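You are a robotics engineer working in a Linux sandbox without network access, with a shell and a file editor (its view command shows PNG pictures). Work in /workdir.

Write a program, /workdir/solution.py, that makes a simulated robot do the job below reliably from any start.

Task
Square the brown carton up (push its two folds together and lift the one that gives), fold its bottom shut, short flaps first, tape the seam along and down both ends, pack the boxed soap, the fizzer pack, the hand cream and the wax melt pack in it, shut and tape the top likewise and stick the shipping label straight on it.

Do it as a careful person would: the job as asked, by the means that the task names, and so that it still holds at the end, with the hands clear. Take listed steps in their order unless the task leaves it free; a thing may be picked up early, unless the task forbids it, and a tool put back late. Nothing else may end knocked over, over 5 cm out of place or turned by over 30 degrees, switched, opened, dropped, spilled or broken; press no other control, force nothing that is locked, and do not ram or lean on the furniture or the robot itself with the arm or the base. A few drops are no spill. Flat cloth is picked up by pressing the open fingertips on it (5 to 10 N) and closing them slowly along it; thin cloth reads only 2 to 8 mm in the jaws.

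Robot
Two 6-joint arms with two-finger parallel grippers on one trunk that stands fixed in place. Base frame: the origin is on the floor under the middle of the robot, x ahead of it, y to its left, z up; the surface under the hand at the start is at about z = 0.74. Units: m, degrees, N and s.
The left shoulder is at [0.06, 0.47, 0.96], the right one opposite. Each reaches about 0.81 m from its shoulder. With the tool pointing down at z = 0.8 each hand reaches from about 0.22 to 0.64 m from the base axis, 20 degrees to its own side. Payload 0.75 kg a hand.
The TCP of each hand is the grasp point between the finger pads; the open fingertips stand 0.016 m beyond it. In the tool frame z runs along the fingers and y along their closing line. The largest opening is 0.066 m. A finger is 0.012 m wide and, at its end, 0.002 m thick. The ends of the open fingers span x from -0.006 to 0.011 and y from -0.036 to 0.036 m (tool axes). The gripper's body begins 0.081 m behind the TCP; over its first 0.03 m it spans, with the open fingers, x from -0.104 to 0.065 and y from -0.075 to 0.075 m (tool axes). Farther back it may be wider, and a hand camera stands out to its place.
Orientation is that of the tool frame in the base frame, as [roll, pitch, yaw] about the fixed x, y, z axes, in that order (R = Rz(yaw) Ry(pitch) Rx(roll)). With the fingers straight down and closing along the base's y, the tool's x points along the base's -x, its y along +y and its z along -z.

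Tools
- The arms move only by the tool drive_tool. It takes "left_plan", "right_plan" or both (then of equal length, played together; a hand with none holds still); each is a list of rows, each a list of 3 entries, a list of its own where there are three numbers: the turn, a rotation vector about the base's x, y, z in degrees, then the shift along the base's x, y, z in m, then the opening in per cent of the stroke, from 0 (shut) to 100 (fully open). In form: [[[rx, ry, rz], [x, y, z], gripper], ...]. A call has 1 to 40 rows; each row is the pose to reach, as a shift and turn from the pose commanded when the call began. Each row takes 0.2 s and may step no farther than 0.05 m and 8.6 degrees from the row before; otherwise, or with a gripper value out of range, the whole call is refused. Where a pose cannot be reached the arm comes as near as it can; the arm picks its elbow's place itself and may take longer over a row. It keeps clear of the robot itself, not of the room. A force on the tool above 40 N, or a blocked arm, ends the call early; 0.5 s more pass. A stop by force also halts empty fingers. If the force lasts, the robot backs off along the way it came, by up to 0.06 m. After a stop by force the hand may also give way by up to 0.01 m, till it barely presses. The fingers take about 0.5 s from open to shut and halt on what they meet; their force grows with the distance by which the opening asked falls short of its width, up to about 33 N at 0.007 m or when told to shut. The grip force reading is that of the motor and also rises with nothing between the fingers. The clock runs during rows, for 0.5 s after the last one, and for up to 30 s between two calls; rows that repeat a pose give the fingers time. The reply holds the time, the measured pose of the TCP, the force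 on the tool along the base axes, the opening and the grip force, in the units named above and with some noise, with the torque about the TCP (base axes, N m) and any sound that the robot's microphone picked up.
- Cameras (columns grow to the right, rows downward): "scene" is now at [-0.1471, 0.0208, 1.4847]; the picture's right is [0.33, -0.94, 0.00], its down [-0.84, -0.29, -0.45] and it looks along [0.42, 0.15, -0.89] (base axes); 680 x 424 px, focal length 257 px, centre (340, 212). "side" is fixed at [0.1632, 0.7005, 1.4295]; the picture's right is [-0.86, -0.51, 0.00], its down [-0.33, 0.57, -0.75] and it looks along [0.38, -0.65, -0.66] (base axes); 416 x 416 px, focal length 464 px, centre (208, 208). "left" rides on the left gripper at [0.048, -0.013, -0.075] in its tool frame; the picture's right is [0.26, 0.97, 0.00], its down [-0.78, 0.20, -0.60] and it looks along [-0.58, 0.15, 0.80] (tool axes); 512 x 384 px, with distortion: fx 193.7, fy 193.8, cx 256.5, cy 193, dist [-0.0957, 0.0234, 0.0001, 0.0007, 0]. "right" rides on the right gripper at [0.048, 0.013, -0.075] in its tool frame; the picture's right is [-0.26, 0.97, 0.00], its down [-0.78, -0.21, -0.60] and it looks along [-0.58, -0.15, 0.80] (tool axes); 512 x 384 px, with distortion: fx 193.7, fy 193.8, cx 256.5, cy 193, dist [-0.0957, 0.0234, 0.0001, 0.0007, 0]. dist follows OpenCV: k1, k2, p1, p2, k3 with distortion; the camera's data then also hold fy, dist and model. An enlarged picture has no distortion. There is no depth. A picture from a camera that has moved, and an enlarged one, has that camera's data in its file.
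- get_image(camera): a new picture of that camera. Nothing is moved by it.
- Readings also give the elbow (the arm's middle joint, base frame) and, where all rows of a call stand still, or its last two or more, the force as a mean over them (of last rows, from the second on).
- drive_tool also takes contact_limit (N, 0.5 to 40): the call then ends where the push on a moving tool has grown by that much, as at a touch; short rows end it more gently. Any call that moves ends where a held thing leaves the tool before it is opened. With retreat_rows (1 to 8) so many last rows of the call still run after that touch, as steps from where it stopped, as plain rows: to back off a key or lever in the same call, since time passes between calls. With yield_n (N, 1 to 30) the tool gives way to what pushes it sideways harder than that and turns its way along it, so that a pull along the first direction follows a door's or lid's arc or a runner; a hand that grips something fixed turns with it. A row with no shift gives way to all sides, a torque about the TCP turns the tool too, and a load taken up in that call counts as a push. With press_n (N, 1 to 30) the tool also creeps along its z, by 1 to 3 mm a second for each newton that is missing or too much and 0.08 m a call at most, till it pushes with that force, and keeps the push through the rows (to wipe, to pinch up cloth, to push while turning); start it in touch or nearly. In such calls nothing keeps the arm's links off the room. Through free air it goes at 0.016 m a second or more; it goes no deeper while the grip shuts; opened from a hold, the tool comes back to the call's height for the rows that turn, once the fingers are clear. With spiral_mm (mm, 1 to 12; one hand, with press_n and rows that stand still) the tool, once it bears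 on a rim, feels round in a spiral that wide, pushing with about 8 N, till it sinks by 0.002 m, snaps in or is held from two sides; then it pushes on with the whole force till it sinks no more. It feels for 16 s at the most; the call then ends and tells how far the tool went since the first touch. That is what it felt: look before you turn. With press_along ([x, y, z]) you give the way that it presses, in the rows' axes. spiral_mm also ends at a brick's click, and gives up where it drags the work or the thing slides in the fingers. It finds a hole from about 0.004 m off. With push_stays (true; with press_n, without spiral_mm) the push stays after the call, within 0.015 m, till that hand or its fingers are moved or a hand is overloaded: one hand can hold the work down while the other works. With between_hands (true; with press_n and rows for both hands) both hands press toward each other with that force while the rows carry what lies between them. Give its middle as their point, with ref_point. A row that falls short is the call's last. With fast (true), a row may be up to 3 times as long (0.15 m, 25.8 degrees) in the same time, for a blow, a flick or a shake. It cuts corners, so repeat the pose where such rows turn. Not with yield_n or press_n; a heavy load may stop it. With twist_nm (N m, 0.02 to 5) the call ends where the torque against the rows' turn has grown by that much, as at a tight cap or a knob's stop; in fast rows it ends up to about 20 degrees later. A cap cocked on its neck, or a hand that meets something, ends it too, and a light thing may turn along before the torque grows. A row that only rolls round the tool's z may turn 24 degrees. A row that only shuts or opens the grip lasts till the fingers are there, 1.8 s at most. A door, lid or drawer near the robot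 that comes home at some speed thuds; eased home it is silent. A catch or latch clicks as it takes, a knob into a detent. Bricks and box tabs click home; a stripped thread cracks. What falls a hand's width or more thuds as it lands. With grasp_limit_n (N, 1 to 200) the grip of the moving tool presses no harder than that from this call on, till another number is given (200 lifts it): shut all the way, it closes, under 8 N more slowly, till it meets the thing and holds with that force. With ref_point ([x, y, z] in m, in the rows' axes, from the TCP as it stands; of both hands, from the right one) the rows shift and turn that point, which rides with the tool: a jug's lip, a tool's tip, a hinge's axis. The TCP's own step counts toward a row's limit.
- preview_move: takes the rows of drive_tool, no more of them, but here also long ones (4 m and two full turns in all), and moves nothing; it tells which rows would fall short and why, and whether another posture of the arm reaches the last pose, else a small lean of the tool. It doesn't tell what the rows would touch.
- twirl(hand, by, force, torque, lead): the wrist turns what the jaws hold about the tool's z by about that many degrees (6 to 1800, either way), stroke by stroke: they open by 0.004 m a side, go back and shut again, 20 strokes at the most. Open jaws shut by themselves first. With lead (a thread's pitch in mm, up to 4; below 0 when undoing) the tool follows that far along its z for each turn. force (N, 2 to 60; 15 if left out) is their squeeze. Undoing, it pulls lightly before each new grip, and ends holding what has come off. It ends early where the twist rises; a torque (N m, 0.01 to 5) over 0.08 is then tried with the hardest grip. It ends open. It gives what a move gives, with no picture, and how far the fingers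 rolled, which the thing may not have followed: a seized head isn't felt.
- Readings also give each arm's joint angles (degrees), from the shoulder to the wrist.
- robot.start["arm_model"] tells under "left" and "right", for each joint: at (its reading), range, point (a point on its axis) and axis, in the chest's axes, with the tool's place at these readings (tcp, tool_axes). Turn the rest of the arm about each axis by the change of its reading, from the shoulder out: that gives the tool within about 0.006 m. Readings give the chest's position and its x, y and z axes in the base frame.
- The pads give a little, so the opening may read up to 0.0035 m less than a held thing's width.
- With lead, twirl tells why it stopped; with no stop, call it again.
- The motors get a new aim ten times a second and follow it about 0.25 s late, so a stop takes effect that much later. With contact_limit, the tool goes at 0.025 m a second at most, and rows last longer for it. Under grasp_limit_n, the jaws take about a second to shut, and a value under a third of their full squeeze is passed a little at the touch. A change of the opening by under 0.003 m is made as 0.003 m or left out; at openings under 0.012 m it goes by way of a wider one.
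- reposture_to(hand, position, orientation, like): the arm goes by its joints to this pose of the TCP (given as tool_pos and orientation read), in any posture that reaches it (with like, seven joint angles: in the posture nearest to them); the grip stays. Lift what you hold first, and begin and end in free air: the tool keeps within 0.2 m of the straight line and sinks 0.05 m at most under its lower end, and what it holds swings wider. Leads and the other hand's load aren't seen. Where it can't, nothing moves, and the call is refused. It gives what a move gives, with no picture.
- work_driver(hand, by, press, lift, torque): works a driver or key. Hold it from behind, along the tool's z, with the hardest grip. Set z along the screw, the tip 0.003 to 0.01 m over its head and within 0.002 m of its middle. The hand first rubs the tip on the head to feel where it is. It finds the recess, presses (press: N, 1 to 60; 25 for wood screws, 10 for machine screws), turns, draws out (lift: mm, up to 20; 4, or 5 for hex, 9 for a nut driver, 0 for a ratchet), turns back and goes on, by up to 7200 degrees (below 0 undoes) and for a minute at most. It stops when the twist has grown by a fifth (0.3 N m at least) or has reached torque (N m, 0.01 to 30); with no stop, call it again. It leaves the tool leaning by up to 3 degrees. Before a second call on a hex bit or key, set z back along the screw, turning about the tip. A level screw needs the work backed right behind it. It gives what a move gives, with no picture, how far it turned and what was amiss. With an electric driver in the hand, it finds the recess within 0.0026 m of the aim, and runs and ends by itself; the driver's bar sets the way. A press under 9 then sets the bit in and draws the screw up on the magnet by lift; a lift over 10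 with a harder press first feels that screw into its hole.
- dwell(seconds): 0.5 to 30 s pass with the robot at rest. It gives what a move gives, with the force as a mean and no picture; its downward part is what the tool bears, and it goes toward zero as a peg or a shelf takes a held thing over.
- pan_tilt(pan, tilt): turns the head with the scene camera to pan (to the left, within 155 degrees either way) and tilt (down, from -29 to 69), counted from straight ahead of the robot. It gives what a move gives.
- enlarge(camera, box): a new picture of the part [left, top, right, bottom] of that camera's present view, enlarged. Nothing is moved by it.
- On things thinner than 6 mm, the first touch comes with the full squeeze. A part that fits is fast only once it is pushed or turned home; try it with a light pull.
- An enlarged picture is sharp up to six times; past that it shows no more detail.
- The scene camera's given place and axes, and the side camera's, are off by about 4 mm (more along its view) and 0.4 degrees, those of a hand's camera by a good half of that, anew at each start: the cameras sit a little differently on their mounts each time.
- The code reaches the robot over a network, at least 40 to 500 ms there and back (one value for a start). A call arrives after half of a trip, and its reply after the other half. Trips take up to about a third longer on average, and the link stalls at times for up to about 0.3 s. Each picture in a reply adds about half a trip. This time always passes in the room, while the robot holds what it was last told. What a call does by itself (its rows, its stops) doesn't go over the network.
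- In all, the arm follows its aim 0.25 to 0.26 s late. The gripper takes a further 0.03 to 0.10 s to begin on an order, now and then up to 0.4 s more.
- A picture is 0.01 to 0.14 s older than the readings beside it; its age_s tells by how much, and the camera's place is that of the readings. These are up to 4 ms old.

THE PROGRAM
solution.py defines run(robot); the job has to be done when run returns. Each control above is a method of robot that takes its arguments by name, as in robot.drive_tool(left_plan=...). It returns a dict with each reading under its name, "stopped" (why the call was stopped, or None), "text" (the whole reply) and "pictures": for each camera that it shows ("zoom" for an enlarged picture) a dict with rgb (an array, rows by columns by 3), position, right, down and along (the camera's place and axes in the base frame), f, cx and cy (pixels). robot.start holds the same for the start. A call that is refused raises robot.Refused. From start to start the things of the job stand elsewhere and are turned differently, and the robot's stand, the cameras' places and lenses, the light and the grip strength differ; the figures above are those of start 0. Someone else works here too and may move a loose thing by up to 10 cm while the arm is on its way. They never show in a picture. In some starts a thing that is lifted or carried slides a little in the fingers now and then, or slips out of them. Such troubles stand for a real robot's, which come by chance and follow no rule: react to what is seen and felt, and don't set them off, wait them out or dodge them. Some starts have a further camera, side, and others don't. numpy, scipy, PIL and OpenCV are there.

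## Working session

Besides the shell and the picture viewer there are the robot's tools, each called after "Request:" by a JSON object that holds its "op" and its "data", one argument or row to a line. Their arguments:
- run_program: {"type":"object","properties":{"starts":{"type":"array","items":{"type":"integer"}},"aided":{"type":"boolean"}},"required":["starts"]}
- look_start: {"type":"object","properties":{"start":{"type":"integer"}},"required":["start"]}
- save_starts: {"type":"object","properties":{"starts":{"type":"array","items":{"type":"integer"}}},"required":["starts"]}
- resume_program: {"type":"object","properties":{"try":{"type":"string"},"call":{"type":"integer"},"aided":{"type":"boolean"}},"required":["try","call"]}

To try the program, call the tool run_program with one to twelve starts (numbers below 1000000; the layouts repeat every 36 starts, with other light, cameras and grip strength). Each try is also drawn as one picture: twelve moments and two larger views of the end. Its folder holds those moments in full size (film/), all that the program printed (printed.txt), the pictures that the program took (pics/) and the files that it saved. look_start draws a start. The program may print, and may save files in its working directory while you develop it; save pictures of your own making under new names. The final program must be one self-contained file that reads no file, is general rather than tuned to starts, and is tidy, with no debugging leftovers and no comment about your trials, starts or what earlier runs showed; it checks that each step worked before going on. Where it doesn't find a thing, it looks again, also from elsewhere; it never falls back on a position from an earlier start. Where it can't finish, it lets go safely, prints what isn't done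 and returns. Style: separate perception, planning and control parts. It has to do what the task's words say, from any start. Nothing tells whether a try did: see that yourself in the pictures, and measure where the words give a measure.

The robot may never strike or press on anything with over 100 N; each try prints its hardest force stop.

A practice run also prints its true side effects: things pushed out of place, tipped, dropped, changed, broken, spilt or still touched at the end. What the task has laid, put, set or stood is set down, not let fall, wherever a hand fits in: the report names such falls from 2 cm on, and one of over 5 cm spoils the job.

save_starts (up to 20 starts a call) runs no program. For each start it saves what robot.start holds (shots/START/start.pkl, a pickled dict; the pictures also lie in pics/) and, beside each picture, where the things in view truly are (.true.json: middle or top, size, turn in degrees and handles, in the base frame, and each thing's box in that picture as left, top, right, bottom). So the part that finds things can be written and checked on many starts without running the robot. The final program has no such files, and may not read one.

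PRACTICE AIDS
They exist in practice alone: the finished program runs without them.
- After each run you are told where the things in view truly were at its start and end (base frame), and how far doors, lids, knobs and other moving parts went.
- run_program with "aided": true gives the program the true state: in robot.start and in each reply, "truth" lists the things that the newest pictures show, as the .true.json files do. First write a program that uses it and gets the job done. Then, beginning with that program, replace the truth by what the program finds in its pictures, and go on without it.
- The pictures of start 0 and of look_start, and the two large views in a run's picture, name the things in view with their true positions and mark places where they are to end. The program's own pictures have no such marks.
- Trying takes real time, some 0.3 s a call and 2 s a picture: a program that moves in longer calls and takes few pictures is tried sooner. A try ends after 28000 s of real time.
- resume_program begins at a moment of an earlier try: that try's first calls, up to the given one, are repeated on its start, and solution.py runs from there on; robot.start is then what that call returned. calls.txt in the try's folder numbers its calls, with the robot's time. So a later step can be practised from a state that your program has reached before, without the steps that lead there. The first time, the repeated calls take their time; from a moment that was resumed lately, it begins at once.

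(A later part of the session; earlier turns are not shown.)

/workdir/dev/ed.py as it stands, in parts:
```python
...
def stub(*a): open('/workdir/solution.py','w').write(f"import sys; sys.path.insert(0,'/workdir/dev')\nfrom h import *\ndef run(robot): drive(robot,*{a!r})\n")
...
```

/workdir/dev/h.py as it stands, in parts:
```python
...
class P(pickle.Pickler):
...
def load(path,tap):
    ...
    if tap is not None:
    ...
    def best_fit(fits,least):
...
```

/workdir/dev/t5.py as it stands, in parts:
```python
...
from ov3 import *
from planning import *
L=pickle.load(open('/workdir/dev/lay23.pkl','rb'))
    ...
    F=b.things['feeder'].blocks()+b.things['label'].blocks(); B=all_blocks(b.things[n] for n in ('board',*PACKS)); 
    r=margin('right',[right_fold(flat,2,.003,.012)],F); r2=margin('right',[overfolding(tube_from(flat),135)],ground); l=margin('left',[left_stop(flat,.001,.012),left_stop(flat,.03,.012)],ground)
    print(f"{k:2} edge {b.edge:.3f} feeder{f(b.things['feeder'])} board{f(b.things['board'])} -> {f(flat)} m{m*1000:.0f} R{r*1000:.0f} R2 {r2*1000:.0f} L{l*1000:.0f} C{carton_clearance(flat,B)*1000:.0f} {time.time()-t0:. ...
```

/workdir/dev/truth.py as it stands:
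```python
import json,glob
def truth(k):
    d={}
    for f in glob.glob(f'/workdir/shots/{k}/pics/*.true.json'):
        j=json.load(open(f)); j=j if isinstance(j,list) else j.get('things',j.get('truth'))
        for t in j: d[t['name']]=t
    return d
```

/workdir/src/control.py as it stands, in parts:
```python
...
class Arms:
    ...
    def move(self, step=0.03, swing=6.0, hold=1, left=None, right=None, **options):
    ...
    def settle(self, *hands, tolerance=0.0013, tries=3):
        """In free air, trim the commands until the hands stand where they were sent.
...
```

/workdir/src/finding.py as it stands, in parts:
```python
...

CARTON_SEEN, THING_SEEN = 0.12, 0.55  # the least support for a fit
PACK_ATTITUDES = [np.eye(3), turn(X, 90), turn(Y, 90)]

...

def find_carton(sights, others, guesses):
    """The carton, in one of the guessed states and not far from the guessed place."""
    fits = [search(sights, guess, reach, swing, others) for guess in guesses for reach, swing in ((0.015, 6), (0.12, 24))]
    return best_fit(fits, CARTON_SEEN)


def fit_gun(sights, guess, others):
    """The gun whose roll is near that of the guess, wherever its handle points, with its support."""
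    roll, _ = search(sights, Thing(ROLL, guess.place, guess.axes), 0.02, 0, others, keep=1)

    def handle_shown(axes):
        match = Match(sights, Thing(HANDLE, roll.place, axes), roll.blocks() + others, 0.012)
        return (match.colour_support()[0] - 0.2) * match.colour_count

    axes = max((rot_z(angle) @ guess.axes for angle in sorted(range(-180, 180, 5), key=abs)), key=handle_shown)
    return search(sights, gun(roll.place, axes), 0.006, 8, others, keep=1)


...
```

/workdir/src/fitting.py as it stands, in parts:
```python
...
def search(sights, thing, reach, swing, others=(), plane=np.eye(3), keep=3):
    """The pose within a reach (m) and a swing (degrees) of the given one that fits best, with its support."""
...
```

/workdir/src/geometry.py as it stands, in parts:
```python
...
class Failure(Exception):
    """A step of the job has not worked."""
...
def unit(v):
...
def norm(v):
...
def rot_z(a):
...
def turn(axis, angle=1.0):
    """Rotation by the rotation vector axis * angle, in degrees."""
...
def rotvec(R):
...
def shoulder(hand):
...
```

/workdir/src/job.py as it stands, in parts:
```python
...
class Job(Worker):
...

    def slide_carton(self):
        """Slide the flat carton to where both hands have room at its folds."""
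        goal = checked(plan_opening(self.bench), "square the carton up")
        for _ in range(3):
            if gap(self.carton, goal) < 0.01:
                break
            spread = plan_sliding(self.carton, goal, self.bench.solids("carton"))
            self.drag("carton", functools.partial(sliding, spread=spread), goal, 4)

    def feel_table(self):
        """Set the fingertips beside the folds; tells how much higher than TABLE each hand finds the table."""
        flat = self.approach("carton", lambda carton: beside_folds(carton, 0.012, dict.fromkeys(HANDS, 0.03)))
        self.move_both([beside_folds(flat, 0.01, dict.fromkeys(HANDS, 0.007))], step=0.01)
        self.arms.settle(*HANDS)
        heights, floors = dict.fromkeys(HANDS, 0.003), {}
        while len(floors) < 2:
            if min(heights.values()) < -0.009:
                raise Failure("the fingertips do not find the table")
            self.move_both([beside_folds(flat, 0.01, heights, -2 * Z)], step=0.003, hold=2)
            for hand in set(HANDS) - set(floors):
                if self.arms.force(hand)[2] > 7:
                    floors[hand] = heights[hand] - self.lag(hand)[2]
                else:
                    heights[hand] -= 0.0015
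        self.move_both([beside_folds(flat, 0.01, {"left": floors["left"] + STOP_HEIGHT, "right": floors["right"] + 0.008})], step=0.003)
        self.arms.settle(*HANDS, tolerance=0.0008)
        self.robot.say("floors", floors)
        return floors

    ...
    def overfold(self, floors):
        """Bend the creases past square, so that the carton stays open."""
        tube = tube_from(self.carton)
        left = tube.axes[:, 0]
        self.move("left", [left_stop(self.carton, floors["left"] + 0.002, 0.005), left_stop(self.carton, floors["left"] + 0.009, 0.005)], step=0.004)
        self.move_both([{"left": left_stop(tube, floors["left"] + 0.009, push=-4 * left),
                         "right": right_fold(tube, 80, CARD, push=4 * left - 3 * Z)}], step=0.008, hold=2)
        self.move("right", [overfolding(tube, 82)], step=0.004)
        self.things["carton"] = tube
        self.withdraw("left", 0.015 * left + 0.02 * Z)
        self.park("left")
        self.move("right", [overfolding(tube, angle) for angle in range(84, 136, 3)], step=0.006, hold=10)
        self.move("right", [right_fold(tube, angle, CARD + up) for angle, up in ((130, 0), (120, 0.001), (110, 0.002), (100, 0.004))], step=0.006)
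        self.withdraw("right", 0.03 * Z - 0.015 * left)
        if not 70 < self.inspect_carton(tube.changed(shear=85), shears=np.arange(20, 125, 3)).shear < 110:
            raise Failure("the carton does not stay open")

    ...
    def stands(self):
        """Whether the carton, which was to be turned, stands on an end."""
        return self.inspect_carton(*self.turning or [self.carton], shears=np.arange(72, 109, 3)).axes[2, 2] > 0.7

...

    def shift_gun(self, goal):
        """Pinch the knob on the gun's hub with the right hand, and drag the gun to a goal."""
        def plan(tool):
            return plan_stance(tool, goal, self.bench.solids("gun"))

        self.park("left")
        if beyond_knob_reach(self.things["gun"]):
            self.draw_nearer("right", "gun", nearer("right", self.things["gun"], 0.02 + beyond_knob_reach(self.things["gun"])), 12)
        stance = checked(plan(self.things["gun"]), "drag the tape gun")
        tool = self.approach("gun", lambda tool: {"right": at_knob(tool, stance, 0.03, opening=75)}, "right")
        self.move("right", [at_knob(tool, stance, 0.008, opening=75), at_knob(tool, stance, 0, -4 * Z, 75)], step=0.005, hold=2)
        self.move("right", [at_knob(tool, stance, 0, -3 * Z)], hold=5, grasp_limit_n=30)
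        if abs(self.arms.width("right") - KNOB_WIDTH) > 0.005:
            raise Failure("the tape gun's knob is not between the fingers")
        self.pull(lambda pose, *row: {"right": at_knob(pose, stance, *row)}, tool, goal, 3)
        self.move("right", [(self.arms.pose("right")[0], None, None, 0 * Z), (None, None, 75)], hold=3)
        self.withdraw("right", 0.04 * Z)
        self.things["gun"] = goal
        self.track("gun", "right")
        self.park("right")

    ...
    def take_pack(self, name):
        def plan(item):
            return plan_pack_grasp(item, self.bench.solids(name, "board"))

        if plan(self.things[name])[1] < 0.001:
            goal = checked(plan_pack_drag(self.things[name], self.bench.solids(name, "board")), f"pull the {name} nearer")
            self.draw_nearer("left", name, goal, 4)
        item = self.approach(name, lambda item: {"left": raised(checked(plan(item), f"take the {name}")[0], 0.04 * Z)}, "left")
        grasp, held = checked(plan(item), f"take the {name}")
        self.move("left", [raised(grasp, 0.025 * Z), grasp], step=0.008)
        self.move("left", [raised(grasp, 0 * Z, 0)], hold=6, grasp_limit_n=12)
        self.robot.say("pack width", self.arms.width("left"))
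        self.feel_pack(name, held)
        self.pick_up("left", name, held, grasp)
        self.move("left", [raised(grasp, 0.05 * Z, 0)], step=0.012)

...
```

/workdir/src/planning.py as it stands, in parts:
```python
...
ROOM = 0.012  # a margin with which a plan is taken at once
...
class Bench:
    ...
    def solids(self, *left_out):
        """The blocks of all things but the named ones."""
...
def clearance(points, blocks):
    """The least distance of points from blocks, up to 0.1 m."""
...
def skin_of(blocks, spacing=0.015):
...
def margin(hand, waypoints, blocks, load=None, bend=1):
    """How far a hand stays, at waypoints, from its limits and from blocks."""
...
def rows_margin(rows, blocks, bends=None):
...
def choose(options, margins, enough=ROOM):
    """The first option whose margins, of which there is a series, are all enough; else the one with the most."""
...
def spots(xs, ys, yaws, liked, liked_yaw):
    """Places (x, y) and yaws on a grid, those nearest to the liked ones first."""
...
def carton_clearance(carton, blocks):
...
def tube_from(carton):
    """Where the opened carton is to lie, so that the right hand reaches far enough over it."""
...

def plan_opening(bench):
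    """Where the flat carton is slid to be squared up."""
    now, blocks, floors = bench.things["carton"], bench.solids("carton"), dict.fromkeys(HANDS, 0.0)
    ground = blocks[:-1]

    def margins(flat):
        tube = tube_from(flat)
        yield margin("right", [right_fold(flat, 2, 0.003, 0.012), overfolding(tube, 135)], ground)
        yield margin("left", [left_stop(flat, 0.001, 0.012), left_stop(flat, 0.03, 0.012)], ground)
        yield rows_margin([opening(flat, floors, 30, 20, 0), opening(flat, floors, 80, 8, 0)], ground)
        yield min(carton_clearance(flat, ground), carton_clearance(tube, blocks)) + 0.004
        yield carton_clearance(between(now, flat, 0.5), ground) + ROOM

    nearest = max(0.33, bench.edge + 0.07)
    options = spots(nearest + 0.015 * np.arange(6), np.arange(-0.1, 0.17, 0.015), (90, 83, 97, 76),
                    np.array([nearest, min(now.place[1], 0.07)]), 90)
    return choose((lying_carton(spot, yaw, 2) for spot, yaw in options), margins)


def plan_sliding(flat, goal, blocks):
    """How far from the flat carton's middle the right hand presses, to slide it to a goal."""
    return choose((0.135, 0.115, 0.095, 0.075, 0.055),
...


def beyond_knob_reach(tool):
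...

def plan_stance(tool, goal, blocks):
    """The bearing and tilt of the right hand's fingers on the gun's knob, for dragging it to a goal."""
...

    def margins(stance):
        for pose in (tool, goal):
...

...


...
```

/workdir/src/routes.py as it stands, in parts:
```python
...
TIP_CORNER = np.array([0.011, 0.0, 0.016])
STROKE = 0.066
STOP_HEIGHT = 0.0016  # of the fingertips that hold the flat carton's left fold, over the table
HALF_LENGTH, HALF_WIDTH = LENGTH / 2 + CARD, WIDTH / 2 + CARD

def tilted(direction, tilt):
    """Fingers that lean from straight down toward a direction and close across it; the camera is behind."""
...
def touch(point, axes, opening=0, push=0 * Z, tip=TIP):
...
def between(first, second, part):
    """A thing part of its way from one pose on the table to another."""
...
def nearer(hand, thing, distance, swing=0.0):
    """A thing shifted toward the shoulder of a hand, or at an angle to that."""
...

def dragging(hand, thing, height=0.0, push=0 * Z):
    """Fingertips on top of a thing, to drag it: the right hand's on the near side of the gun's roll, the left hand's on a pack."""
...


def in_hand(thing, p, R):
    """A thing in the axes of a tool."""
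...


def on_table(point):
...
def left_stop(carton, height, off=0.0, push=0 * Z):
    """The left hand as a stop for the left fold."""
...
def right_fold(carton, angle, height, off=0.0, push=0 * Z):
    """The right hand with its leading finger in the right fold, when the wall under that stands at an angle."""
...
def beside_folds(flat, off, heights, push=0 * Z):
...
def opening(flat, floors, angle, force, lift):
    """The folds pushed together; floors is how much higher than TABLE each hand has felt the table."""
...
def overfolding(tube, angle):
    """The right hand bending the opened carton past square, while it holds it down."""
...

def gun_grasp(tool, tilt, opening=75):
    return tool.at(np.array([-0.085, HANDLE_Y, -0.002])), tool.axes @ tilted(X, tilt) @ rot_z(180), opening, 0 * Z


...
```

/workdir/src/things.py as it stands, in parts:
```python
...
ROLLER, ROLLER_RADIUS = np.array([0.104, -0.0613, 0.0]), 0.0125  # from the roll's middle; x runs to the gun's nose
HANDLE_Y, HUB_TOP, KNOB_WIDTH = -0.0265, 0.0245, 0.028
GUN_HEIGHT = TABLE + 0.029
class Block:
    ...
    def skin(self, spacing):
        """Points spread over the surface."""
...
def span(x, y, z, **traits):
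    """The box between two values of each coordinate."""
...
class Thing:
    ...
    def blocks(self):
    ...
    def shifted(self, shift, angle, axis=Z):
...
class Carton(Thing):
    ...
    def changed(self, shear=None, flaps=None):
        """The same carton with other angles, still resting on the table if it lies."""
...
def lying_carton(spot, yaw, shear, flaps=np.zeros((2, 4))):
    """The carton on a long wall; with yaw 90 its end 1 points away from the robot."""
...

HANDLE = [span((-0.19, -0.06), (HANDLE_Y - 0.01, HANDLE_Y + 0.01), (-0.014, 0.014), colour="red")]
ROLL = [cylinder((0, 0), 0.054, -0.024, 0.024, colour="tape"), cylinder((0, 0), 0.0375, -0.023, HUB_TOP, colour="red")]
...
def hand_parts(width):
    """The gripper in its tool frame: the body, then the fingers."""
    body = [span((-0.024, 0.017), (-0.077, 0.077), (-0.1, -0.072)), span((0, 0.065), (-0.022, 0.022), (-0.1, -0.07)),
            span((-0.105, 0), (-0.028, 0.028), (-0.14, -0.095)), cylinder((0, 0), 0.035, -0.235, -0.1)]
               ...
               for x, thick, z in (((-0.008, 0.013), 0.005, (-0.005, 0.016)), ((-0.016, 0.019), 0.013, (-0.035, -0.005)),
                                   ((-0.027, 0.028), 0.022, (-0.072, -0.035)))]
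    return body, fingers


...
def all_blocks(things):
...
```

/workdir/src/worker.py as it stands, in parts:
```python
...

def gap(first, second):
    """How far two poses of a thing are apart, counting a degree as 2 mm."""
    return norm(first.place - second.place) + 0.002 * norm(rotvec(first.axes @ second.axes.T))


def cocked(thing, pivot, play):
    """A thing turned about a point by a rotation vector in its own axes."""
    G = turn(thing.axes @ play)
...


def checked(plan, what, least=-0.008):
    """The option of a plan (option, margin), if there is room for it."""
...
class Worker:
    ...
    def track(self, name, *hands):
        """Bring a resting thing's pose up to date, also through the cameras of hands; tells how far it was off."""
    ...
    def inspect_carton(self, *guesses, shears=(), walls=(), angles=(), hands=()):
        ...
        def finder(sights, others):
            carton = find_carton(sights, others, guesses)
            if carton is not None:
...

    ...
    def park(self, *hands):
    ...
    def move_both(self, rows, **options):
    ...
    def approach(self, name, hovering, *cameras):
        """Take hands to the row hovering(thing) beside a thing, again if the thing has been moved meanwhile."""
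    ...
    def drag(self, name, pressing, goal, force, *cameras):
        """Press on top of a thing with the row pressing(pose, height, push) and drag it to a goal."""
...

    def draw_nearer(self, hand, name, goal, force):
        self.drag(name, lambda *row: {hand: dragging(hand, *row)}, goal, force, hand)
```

```bash
cd /workdir; dev/l 082_start0 44 180 | cut -c1-170 | head -60; dev/t 082_start0 60 85 | cut -c1-170
```

```text
[44] seek carton (0.350,0.009,0.746 y85.6) sh2 fl[0, 0, 0, 0] | true [0.364, 0.083, 0.742] y-95.0 t0
[45] seek gun (0.673,-0.056,0.769 y-95.5) | true 
[46] seek label (0.313,-0.256,0.815 y-9.7) | true [ 0.32 -0.256 0.815] y-100.0 t0
[47] seek boxed soap (0.477,0.355,0.763 y85.7) | true [0.486 0.356 0.763] y-94.0 t0
[48] seek fizzer pack (0.470,0.252,0.767 y-93.6) | true [0.479 0.253 0.767] y-94.0 t0
[49] seek hand cream (0.558,0.348,0.764 y-93.9) | true [0.568 0.349 0.764] y-94.0 t0
[50] seek wax melt pack (0.549,0.244,0.761 y-93.2) | true [0.559 0.244 0.761] y-94.0 t0
[51] == 1 square the carton up
[51] plan square the carton up 0 (0.360,0.035,0.746 y90.0) sh2 fl[0, 0, 0, 0]
[56] track carton 0 (0.350,0.009,0.746 y85.6) sh2 fl[0, 0, 0, 0] | true [0.364, 0.083, 0.742] y-95.0 t0 lew=2
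[61] track carton 3 (0.363,0.034,0.746 y90.2) sh2 fl[0, 0, 0, 0] | true [0.37, 0.109, 0.742] y-90.0 t0 lew=2
[64] track carton 0 (0.363,0.034,0.746 y90.2) sh2 fl[0, 0, 0, 0] | true [0.37, 0.109, 0.742] y-90.0 t0 lew=2
[75] floors {'right': (0.010301665059494144), 'left': (0.0007383242803420398)}
[79] TROUBLE Traceback (most recent call last):
[86] seek carton (0.363,0.011,0.747 y90.7) sh3 fl[0, 0, 0, 0] | true [0.37, 0.085, 0.742] y-89.0 t0
[86] plan square the carton up 0 (0.360,0.035,0.746 y90.0) sh2 fl[0, 0, 0, 0]
[92] track carton 0 (0.363,0.011,0.747 y90.7) sh3 fl[0, 0, 0, 0] | true [0.37, 0.085, 0.742] y-89.0 t0 lew=2
[97] track carton 8 (0.366,0.034,0.746 y90.9) sh2 fl[0, 0, 0, 0] | true [0.372, 0.109, 0.742] y-89.0 t0 lew=2
[103] track carton 0 (0.366,0.034,0.746 y90.9) sh2 fl[0, 0, 0, 0] | true [0.372, 0.109, 0.742] y-89.0 t0 lew=2
[114] floors {'right': (0.010379838808645677), 'left': (0.000752409301250645)}
[117] TROUBLE Traceback (most recent call last):
[124] seek carton (0.365,0.009,0.747 y93.2) sh3 fl[0, 0, 0, 0] | true [0.369, 0.084, 0.742] y-87.0 t0
[124] plan square the carton up 0 (0.360,0.035,0.746 y90.0) sh2 fl[0, 0, 0, 0]
[130] track carton 0 (0.365,0.009,0.747 y93.2) sh3 fl[0, 0, 0, 0] | true [0.369, 0.084, 0.742] y-87.0 t0 lew=2
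[135] track carton 6 (0.365,0.036,0.746 y90.9) sh2 fl[0, 0, 0, 0] | true [0.371, 0.11, 0.742] y-89.0 t0 lew=2
[141] track carton 0 (0.365,0.036,0.746 y90.9) sh2 fl[0, 0, 0, 0] | true [0.371, 0.11, 0.742] y-89.0 t0 lew=2
[155] floors {'left': (0.000999085359400742), 'right': (-0.0017746472177076443)}
[164] seek carton (0.368,0.100,0.817 y90.6) sh80 fl[0, 0, 0, 0] | true [0.375, 0.108, 0.742] y-89.0 t0 letf=1 lew=82 riw=82
[174] seek carton (0.378,0.093,0.818 y89.4) sh85 fl[0, 0, 0, 0] | true [0.385, 0.087, 0.742] y-91.0 t0 lew=90 riw=90
[174] == 2 stand it bottom up
[176] track boxed soap 18 (0.479,0.372,0.763 y85.1) | true [0.489 0.373 0.763] y-95.0 t0
[178] seek fizzer pack (0.476,0.284,0.767 y86.2) | true [0.486 0.284 0.767] y-94.0 t0
[178] track fizzer pack 392 (0.476,0.284,0.767 y86.2) | true [0.486 0.284 0.767] y-94.0 t0
[179] track hand cream 17 (0.560,0.363,0.764 y-95.0) | true [0.571 0.364 0.764] y-95.0 t0
[180] track wax melt pack 18 (0.549,0.259,0.761 y-94.9) | true [0.559 0.259 0.761] y-95.0 t0
[180] plan stand the carton up 13 (0.335,0.030,0.866 y45.0) sh90 fl[0, 0, 0, 0]
[60] L p[360.2,174.2,808.9] lag[-0.2,-3.9,0.3] push[0,0,0] F[-1,1,-3] w0 R p[360.6,-45.9,808.5] lag[-0.6,1.4,2.1] push[0,0,0] F[0,1,-3] w0 | [0.37, 0.109, 0.742] y-90.0 t
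[62] L p[364.0,242.5,781.7] lag[-0.4,-1.1,0.8] push[0,0,0] F[1,0,2] w0 | [0.37, 0.109, 0.742] y-90.0 t0 lew=2
[63] R p[363.8,-133.7,793.6] lag[0.9,-0.1,-1.1] push[0,0,0] F[0,0,0] w66 | [0.37, 0.109, 0.742] y-90.0 t0 lew=2
[65] L p[364.7,240.7,758.5] lag[-1.0,-1.3,1.0] push[0,0,0] F[-2,1,3] w0 R p[365.5,-130.3,772.0] lag[-0.8,-1.5,-2.5] push[0,0,0] F[-2,-1,1] w66 | [0.37, 0.109, 0.742] y-90
[66] L p[363.8,238.2,761.3] lag[-0.2,1.2,-1.8] push[0,0,0] F[-2,0,2] w0 R p[365.2,-129.8,772.3] lag[-0.5,-2.0,-2.8] push[0,0,0] F[-5,-1,7] w66 | [0.37, 0.109, 0.742] y-90
[67] L p[362.9,239.7,757.7] lag[0.7,-0.3,1.8] push[0,0,0] F[-2,0,1] w0 R p[365.3,-129.8,772.7] lag[-0.6,-2.0,-3.2] push[0,0,0] F[-3,0,11] w65 | [0.37, 0.109, 0.742] y-90.
[68] L p[367.2,237.7,762.3] lag[-3.5,1.7,-2.8] push[0,0,0] F[0,0,1] w0 R p[365.0,-129.8,772.8] lag[-0.3,-2.0,-3.3] push[0,0,0] F[-4,0,15] w65 | [0.37, 0.109, 0.742] y-90.
[69] L p[365.6,239.8,754.9] lag[-2.0,-0.3,0.6] push[0,0,-2] F[0,1,1] w0 R p[365.1,-129.6,772.8] lag[-0.5,-2.2,-7.3] push[0,0,-2] F[-5,-1,24] w65 | [0.37, 0.109, 0.742] y-
[70] L p[364.5,239.9,753.3] lag[-0.9,-0.5,0.7] push[0,0,-2] F[-3,3,5] w0 R p[365.2,-129.6,772.8] lag[-0.6,-2.2,-7.3] push[0,0,-2] F[-5,-2,25] w65 | [0.37, 0.109, 0.742] y
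[71] L p[364.5,239.8,753.2] lag[-0.9,-0.4,-0.7] push[0,0,-2] F[-3,5,9] w0 R p[365.3,-129.6,772.8] lag[-0.7,-2.2,-7.3] push[0,0,-2] F[-4,-2,25] w65 | [0.37, 0.109, 0.742] 
[72] L p[365.7,238.2,756.7] lag[-2.1,1.2,-1.8] push[0,0,0] F[3,-1,-4] w0 R p[363.9,-130.5,773.8] lag[0.7,-1.3,7.0] push[0,0,0] F[3,6,-7] w65 | [0.37, 0.109, 0.742] y-90.0
[73] L p[362.8,239.9,755.4] lag[0.8,-0.5,-0.5] push[0,0,0] F[3,-2,-3] w0 R p[362.9,-133.4,781.6] lag[1.8,1.6,-0.8] push[0,0,0] F[2,3,-4] w65 | [0.37, 0.109, 0.742] y-90.0
[74] L p[362.5,240.3,753.3] lag[1.1,-0.9,1.6] push[0,0,0] F[2,-1,-3] w0 R p[366.8,-133.7,782.1] lag[-2.1,1.8,-1.3] push[0,0,0] F[1,2,-2] w66 | [0.37, 0.109, 0.742] y-90.0
[75] L p[363.0,239.7,755.2] lag[0.6,-0.3,-0.4] push[0,0,0] F[4,-1,-2] w0 R p[365.5,-132.9,780.7] lag[-0.8,1.1,0.2] push[0,0,0] F[-1,-1,-1] w66 | [0.37, 0.109, 0.742] y-90
[76] L p[363.4,227.4,758.1] lag[0.2,2.0,-1.7] push[0,-2,0] F[-2,3,2] w0 R p[363.5,-124.5,778.9] lag[1.2,2.8,1.9] push[0,2,0] F[-3,-3,1] w66 | [0.37, 0.108, 0.742] y-90.0 
[77] L p[356.1,213.3,757.9] lag[7.6,16.1,-3.1] push[0,-12,0] F[-2,1,2] w0 R p[352.4,-106.3,782.7] lag[12.3,-15.4,-1.8] push[0,12,0] F[-2,-2,0] w66 | [0.37, 0.094, 0.742] 
[78] L p[356.4,213.0,758.0] lag[7.3,16.4,-3.2] push[0,-12,0] F[-2,2,2] w0 R p[351.6,-103.6,806.3] lag[13.1,-15.9,-1.7] push[0,12,-1] F[-1,0,-2] w66 | [0.37, 0.094, 0.742]
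[79] L p[352.1,201.5,761.0] lag[11.5,27.9,-6.2] push[0,-18,0] F[-1,0,2] w0 R p[344.2,-92.2,810.1] lag[20.4,-27.3,-5.4] push[0,18,-1] F[1,1,-3] w66 | [0.37, 0.085, 0.742] 
[80] L p[353.4,200.7,761.8] lag[-1.2,0.9,-0.8] push[0,0,0] F[0,1,0] w13 | [0.37, 0.085, 0.742] y-89.0 t0 lew=2
[81] R p[347.5,-88.4,819.7] lag[-3.1,-3.5,-9.1] push[0,0,0] F[0,-1,-3] w66 | [0.37, 0.085, 0.742] y-89.0 t0 lew=2
[82] L p[357.3,226.6,888.9] lag[-4.1,2.4,-6.1] push[0,0,0] F[-1,0,-3] w13 | [0.37, 0.085, 0.742] y-89.0 t0 lew=2
[83] R p[349.0,-96.6,955.6] lag[-4.1,-7.3,-16.5] push[0,0,0] F[-1,1,-2] w66 | [0.37, 0.085, 0.742] y-89.0 t0 lew=2
[84] L p[347.1,597.8,1100.1] lag[-2.6,4.9,-5.6] push[0,0,0] F[0,-1,-2] w13 | [0.37, 0.085, 0.742] y-89.0 t0 lew=2
[85] R p[347.4,-593.7,1115.9] lag[-3.0,-9.0,-21.4] push[0,0,0] F[3,0,1] w66 | [0.37, 0.085, 0.742] y-89.0 t0
```

```bash
cd /workdir; dev/p <<'E'
L=pickle.load(open('/workdir/dev/lay23.pkl','rb'))
for k in range(23):
    c=L[k]['clutter']; B=c.blocks() if hasattr(c,'blocks') else (c if hasattr(c[0],'half') else all_blocks(c))
    P=np.vstack([b.skin(.02) for b in B]); P=P[(P[:,1]>.2)&(P[:,2]>.745)]
    near=P[P[:,1]<.5]
    print(k,f"edge {L[k]['edge']:.3f} minx(y<.5) {near[:,0].min() if len(near) else 0:.2f} minx {P[:,0].min():.2f} miny(x<.52) {P[P[:,0]<.52][:,1].min(initial=1):.2f} maxz(x<.55) {P[P[:,0]<.55][:,2].max(initial=0):.2f} miny {P[P[:,0]<.8][:,1].min(initial=1):.2f}")
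E
```

```text
Traceback (most recent call last):
  File "<stdin>", line 4, in <module>
IndexError: list index out of range
```

```bash
cd /workdir; cat dev/mklay.py | head -30; dev/p <<'E'
L=pickle.load(open('/workdir/dev/lay23.pkl','rb'))
for k in range(23):
    c=L[k]['clutter']
    if not len(c): print(k,'none'); continue
    B=c if hasattr(c[0],'half') else all_blocks(c)
    P=np.vstack([b.skin(.02) for b in B]); P=P[(P[:,1]>.2)&(P[:,2]>.745)]
    if not len(P): continue
    print(k,f"edge {L[k]['edge']:.3f} n{len(B)} minx {P[:,0].min():.2f} miny(x<.52) {P[P[:,0]<.52][:,1].min(initial=1):.2f} maxz(x<.55) {P[P[:,0]<.55][:,2].max(initial=0):.2f} miny {P[P[:,0]<.8][:,1].min(initial=1):.2f}")
E
```

```text
import sys,time; sys.path.insert(0,'/workdir/dev')
from ov3 import *
from finding import *
from truth import truth
L={}; ims=[]
for k in range(23):
    p=pickle.load(open(f'/workdir/shots/{k}/start.pkl','rb'))['pictures']['scene']; v=View('scene',p); tr=truth(k)
    p=dict(p); p['rgb']=cv2.resize(np.array(p['rgb']),None,fx=2,fy=2,interpolation=cv2.INTER_CUBIC)
    for q in('f','cx','cy'): p[q]*=2
    v=View('scene',p); S=[Sight(v,bench_hue([v]))]; o={}; miss=[]
    if 'brown carton' in tr: t=tr['brown carton']; o['carton']=lying_carton(np.array(t['centre'])+.075*rot_z(t['yaw'])@X,t['yaw']+180,2)
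    else:
        t=next(t for n,t in tr.items() if 'flap' in n or 'wall' in n); miss.append('carton'); o['carton']=search(S,lying_carton((0.37, 0.05), 90, 2), 0.2, 40,keep=6)[0]
    if 'red tape gun' in tr: t=tr['red tape gun']; o['gun']=gun(t['centre']+rot_z(t['yaw'])@np.array([.037,.009,0]),rot_z(t['yaw']))
    else: o['gun']=max([search(S,gun(h-.026*Z,rot_z(-90)),.05,30) for h in blobs(S[0],'red',.795,.0003) if h[1]<.2 and h[0]<.8] or [(None,0)],key=lambda f:f[1])[0]; miss.append('gun')
    for n in PACKS:
        if n in tr: t=tr[n]; o[n]=pack(n,t['centre'],rot_z(t['yaw']))
        else: o[n]=find_pack(n,S,[],[.748]); miss.append(n)
    if 'shipping label' in tr: t=tr['shipping label']; o['label']=label(t['centre'],rot_z(t['yaw']+90))
    else: o['label']=find_label(S,[]); miss.append('label')
    o['clutter']=[Block(np.r_[t['centre'][:2],np.mean(t['foot_top_z'])],np.r_[t['size'][:2],np.diff(t['foot_top_z'])],rot_z(t['yaw'])) for n,t in tr.items() if 'foot_top_z' in t and 'size' in t and n not in PACKS and not any(w in n for w in('carton','gun','label','order board'))]
    o['edge']=find_bench_edge(S[0]); L[k]=o
    print(k,miss,[n for n in o if o[n] is None],round(o['edge'],3),o['gun'] and (o['gun'].place[:2].round(2),round(o['gun'].yaw)))
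    a,b=np.meshgrid(np.arange(.75,-.4,-.004),np.arange(.95,.1,-.004)); im=v.sample(np.dstack([b,a,0*a+.75])).copy()
    for y in(0,.2,.4): cv2.line(im,(int((.75-y)/.004),0),(int((.75-y)/.004),4),(0,255,0))
    cv2.line(im,(int(.35/.004),0),(int(.35/.004),300),(0,255,0)); cv2.line(im,(0,int(.55/.004)),(400,int(.55/.004)),(0,255,0)); cv2.putText(im,str(k),(5,205),0,.6,(255,255,0),2); ims.append(im)
pickle.dump(L,open('/workdir/dev/lay23.pkl','wb')); show(ims,cols=5)
0 none
1 edge 0.232 n1 minx 0.52 miny(x<.52) 0.50 maxz(x<.55) 0.82 miny 0.50
2 edge 0.236 n3 minx 0.47 miny(x<.52) 0.50 maxz(x<.55) 0.82 miny 0.49
3 none
4 edge 0.248 n3 minx 0.42 miny(x<.52) 0.45 maxz(x<.55) 0.82 miny 0.44
5 edge 0.232 n3 minx 0.47 miny(x<.52) 0.40 maxz(x<.55) 0.82 miny 0.39
6 edge 0.236 n1 minx 0.52 miny(x<.52) 0.50 maxz(x<.55) 0.82 miny 0.50
7 edge 0.240 n1 minx 0.42 miny(x<.52) 0.55 maxz(x<.55) 0.82 miny 0.55
8 none
9 none
10 none
11 edge 0.246 n2 minx 0.52 miny(x<.52) 0.45 maxz(x<.55) 0.82 miny 0.45
12 none
13 none
14 edge 0.226 n1 minx 0.47 miny(x<.52) 0.40 maxz(x<.55) 0.82 miny 0.40
15 edge 0.226 n2 minx 0.48 miny(x<.52) 0.89 maxz(x<.55) 0.83 miny 0.89
16 edge 0.230 n6 minx 0.47 miny(x<.52) 0.38 maxz(x<.55) 0.82 miny 0.38
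17 edge 0.240 n1 minx 0.52 miny(x<.52) 0.45 maxz(x<.55) 0.82 miny 0.45
18 edge 0.236 n4 minx 0.47 miny(x<.52) 0.45 maxz(x<.55) 0.82 miny 0.44
19 edge 0.224 n1 minx 0.42 miny(x<.52) 0.40 maxz(x<.55) 0.82 miny 0.40
20 none
21 edge 0.236 n1 minx 0.52 miny(x<.52) 0.55 maxz(x<.55) 0.82 miny 0.55
22 edge 0.228 n2 minx 0.42 miny(x<.52) 0.40 maxz(x<.55) 0.82 miny 0.40
```

```bash
cd /workdir; for r in 082_start1 080_start2 082_start9 079_start4; do python - $r <<'E'
import re,sys
o=[]
for l in open(f'/workdir/runs/{sys.argv[1]}/dev.log'):
    if '==' in l: o.append('|'+l.split()[2])
    m=re.match(r'\[(\d+)\]\s+fit \[([\d.]+)',l)
    if m and ' sh' in l: o.append(m[2][1:])
print(sys.argv[1],' '.join(o))
E
done
```

```text
082_start1 |0 .33 |1 .34 .26 .28 .29 .27 .19 .24 |2 .24 .23 |3 .24 .21 .25 .17 .22 .22 |4 .33 .3 .24 .2 |5 .22 .27 |6 .27 .24 |7 .31 .41 |8 .35 .37 .38 .39 |9 .38 .29 .32 .29 |10 .39 .29 .21 .2 |11 |12 .21 .2
080_start2 |0 .27 |1 .27 .24 .22 .2 .25 |2 .27 .2 |3 .28 .24 .22 .18 .22 .28 |4 .38 .3 .2 |5 .21 .24 |6 .25 .21 |7 .26 .35 |8 .35 .32 .34 .33 |9 .32 .32 .35 .34 .34 .33 .37 .3 |10 .4 .31
082_start9 |0 .32 |1 .29 .34 .33 .33 .32 .21 .27 |2 .29 .25 |3 .27 .22 .24 .3 |4
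079_start4 |14 .25
```

```bash
cd /workdir; dev/p <<'E'
sub('things','HANDLE_Y, HUB_TOP, KNOB_WIDTH = -0.0265, 0.0245, 0.028','HANDLE_END, HANDLE_Y, HUB_TOP, KNOB_WIDTH = -0.19, -0.0265, 0.0245, 0.028')
sub('things','span((-0.19, -0.06), (HANDLE_Y','span((HANDLE_END, -0.06), (HANDLE_Y')
sub('things','(-0.077, 0.077), (-0.1, -0.072))','(-0.077, 0.077), (-0.1, -0.077))')
sub('things','''((-0.027, 0.028), 0.022, (-0.072, -0.035)))]''','''((-0.022, 0.024), 0.02, (-0.055, -0.035)), ((-0.027, 0.028), 0.027, (-0.077, -0.055)))]''')
betw('routes','def dragging(hand','def in_hand','''def dragging(item, height=0.0, push=0 * Z):
    """The left hand's fingertips on top of a pack, to drag it."""
    outward = on_table(item.place) - on_table(shoulder("left"))
    point = np.r_[item.place[:2], item.blocks()[0].skin(1)[:, 2].max() + height]
    return {"left": touch(point, tilted(unit(outward), np.interp(norm(outward), [0.55, 0.72, 0.75], [15, 46, 53])), 30, push, TIP_CORNER)}


''')
sub('routes','def gun_grasp(tool','''def behind_handle(tool, off, height=0.0, force=0.0):
    """The left hand's shut fingertips behind the end of the gun's handle."""
    point = tool.at(np.array([HANDLE_END - off, HANDLE_Y, height]))
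    outward = unit(on_table(point) - on_table(shoulder("left")))
    return touch(point, tilted(rot_z(-10) @ outward, 50), 0, force * tool.axes[:, 0])


def gun_grasp(tool''')
betw('planning','def plan_opening(bench)','def plan_sliding','''def opening_margins(bench, flat, wary):
    """Margins for squaring the carton up where it lies; wary is the extra room to leave the right hand."""
    ground, floors, tube = bench.solids("carton")[:-1], dict.fromkeys(HANDS, 0.0), tube_from(flat)
    yield margin("right", [right_fold(flat, 2, 0.0, FEELING_GAP), overfolding(tube, 135)], ground) - wary
    yield margin("left", [left_stop(flat, 0.001, FEELING_GAP), left_stop(flat, 0.03, FEELING_GAP)], ground)
    yield rows_margin([opening(flat, floors, 30, 20, 0), opening(flat, floors, 80, 8, 0)], ground)
    yield carton_clearance(flat, ground) + 0.008
    yield carton_clearance(tube, ground + [ROBOT_PLATE]) + 0.004


def plan_opening(bench, wary=0.0):
    """Where the flat carton is slid to be squared up."""
    now, ground = bench.things["carton"], bench.solids("carton")[:-1]

    def margins(flat):
        yield from opening_margins(bench, flat, wary)
        yield carton_clearance(between(now, flat, 0.5), ground) + ROOM

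    nearest = max(0.33, bench.edge + 0.07)
    options = spots(nearest + 0.015 * np.arange(6), np.arange(-0.1, 0.17, 0.0075), (90, 83, 97, 76),
                    np.array([nearest, min(now.place[1], 0.07)]), 90)
    return choose((lying_carton(spot, yaw, 2) for spot, yaw in options), margins)


''')
sub('planning','def plan_stance(','''def plan_gun_push(tool, blocks):
    """How far the left hand pushes the gun along, to bring its knob within the right hand's reach."""
    def margins(way):
        goal = tool.shifted(way * tool.axes[:, 0], 0)
        yield margin("left", [behind_handle(tool, 0.015), behind_handle(tool, -way)], blocks)
        yield clearance(skin_of(goal.blocks()), blocks)
        yield 0.005 - 0.2 * beyond_knob_reach(goal)

    return choose(np.arange(0.03, 0.13, 0.01), margins, 0.005)


def plan_stance(''')
sub('routes','STROKE = 0.066\n','STROKE = 0.066\nFEELING_GAP = 0.008  # between the fingertips and the flat carton\'s folds, while they feel for the table\n')
betw('job','    def slide_carton','        while len(floors) < 2','''    def slide_carton(self):
        """Slide the flat carton to where both hands have room at its folds."""
        wary = 0.005 * self.attempt
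        goal, room = plan_opening(self.bench, wary)
        checked((goal, room), "square the carton up", -0.02)
        for _ in range(3):
            if min(opening_margins(self.bench, self.carton, wary)) > min(room, ROOM) - 0.004 and gap(self.carton, goal) < 0.03:
                break
            spread = plan_sliding(self.carton, goal, self.bench.solids("carton"))
            self.drag("carton", functools.partial(sliding, spread=spread), goal, 4)

    def feel_table(self):
        """Set the fingertips beside the folds; tells how much higher than TABLE each hand finds the table."""
        flat = self.approach("carton", lambda carton: beside_folds(carton, FEELING_GAP, dict.fromkeys(HANDS, 0.03)))
        self.move_both([beside_folds(flat, FEELING_GAP, dict.fromkeys(HANDS, 0.016))], step=0.01)
        self.arms.settle(*HANDS)
        self.move_both([beside_folds(flat, FEELING_GAP, dict.fromkeys(HANDS, 0.006))], step=0.005)
        heights, floors = dict.fromkeys(HANDS, 0.003), {}
''')
sub('job','beside_folds(flat, 0.01, heights','beside_folds(flat, FEELING_GAP, heights')
sub('job','''        self.move_both([beside_folds(flat, 0.01, {"left"''','''        if max(floors.values()) > 0.006:
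            raise Failure("a hand meets something above the table")
        self.move_both([beside_folds(flat, FEELING_GAP, {"left"''')
sub('job','''        self.park("left")
        if beyond_knob_reach(self.things["gun"]):
            self.draw_nearer("right", "gun", nearer("right", self.things["gun"], 0.02 + beyond_knob_reach(self.things["gun"])), 12)
''','''        if beyond_knob_reach(self.things["gun"]) > 0.004:
            self.push_gun()
        self.park("left")
''')
sub('job','    def shift_gun(self','''    def push_gun(self):
        """Push the gun along by the end of its handle."""
        way = checked(plan_gun_push(self.things["gun"], self.bench.solids("gun")), "push the tape gun")
        tool = self.approach("gun", lambda tool: {"left": behind_handle(tool, 0.015, 0.05)})
        self.move("left", [behind_handle(tool, 0.015), behind_handle(tool, 0, force=3), behind_handle(tool, -way, force=3)], step=0.007)
        self.move("left", [behind_handle(tool, 0.012 - way), behind_handle(tool, 0.012 - way, 0.05)], step=0.01)
        self.things["gun"] = tool.shifted(way * tool.axes[:, 0], 0)
        self.track("gun")

    def shift_gun(self''')
sub('job','self.draw_nearer("left", name, goal, 4)','self.drag(name, dragging, goal, 4, "left")')
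betw('worker','\n    def draw_nearer',None,'')
betw('worker','def gap(first','def cocked','''def gap(first, second):
    """How far two poses of a thing are apart, counting a degree as 2 mm; a plain box is the same after half a turn."""
    turns = [np.eye(3)] + [turn(axis, 180) for axis in np.eye(3) if len(first.parts) == 1]
    return norm(first.place - second.place) + 0.002 * min(norm(rotvec(first.axes @ G @ second.axes.T)) for G in turns)


''')
betw('finding','def find_carton(','def fit_gun','''def find_carton(sights, others, guesses, shears=()):
    """The carton, in one of the guessed states or failing that at another shear, and not far from the guessed place."""
    def fit(cartons):
        return [search(sights, carton, reach, swing, others) for carton in cartons for reach, swing in ((0.015, 6), (0.12, 24))]

    fits = fit(guesses)
    if max(support for _, support in fits) < CARTON_CLEAR:
        fits += fit(guess.changed(shear) for guess in guesses for shear in shears)
    return best_fit(fits, CARTON_SEEN)


''')
sub('finding','CARTON_SEEN, THING_SEEN = 0.12, 0.55  # the least support for a fit','CARTON_SEEN, THING_SEEN = 0.12, 0.55  # the least support for a fit\nCARTON_CLEAR = 0.21  # the support at which no other states need be tried')
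sub('worker','carton = find_carton(sights, others, guesses)','carton = find_carton(sights, others, guesses, shears[::5])')
sub('job','shears=np.arange(72, 109, 3)).axes','shears=np.arange(60, 121, 3)).axes')
sub('/workdir/dev/t5.py','right_fold(flat,2,.003,.012)','right_fold(flat,2,.0,.008)')
stub(None,0,99)
E
python dev/t5.py | cut -d'>' -f2 | paste - -
```

```text
 (0.330,0.050,97) m8 R10 R2 45 L30 C6 4s	 (0.330,0.095,90) m4 R6 R2 47 L27 C-4 3s
 (0.330,0.088,90) m13 R13 R2 47 L38 C92 0s	 (0.330,-0.017,90) m12 R12 R2 54 L30 C60 0s
 (0.330,0.043,97) m13 R13 R2 46 L29 C17 0s	 (0.330,-0.017,83) m9 R11 R2 47 L25 C8 5s
 (0.330,0.080,90) m10 R10 R2 47 L33 C2 3s	 (0.330,0.140,97) m10 R10 R2 42 L38 C9 4s
 (0.342,0.065,83) m-4 R-0 R2 47 L-5 C59 4s	 (0.336,0.103,83) m16 R23 R2 49 L29 C100 0s
 (0.342,-0.017,90) m13 R13 R2 57 L32 C58 0s	 (0.330,0.020,76) m14 R14 R2 49 L38 C59 0s
 (0.330,0.020,90) m12 R12 R2 47 L34 C25 0s	 (0.330,0.103,83) m12 R30 R2 50 L38 C84 0s
 (0.330,-0.017,90) m12 R12 R2 54 L30 C33 0s	 (0.330,-0.017,90) m12 R12 R2 54 L30 C59 0s
 (0.330,-0.017,90) m12 R12 R2 54 L30 C53 0s	 (0.330,0.065,90) m22 R48 R2 47 L38 C18 0s
 (0.330,0.035,90) m13 R13 R2 47 L35 C69 0s	 (0.330,-0.025,97) m7 R7 R2 61 L8 C23 4s
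 (0.330,0.005,90) m12 R13 R2 53 L32 C8 0s	 (0.330,0.125,90) m13 R13 R2 47 L38 C44 1s
 (0.330,-0.032,97) m5 R5 R2 59 L17 C6 5s	
```

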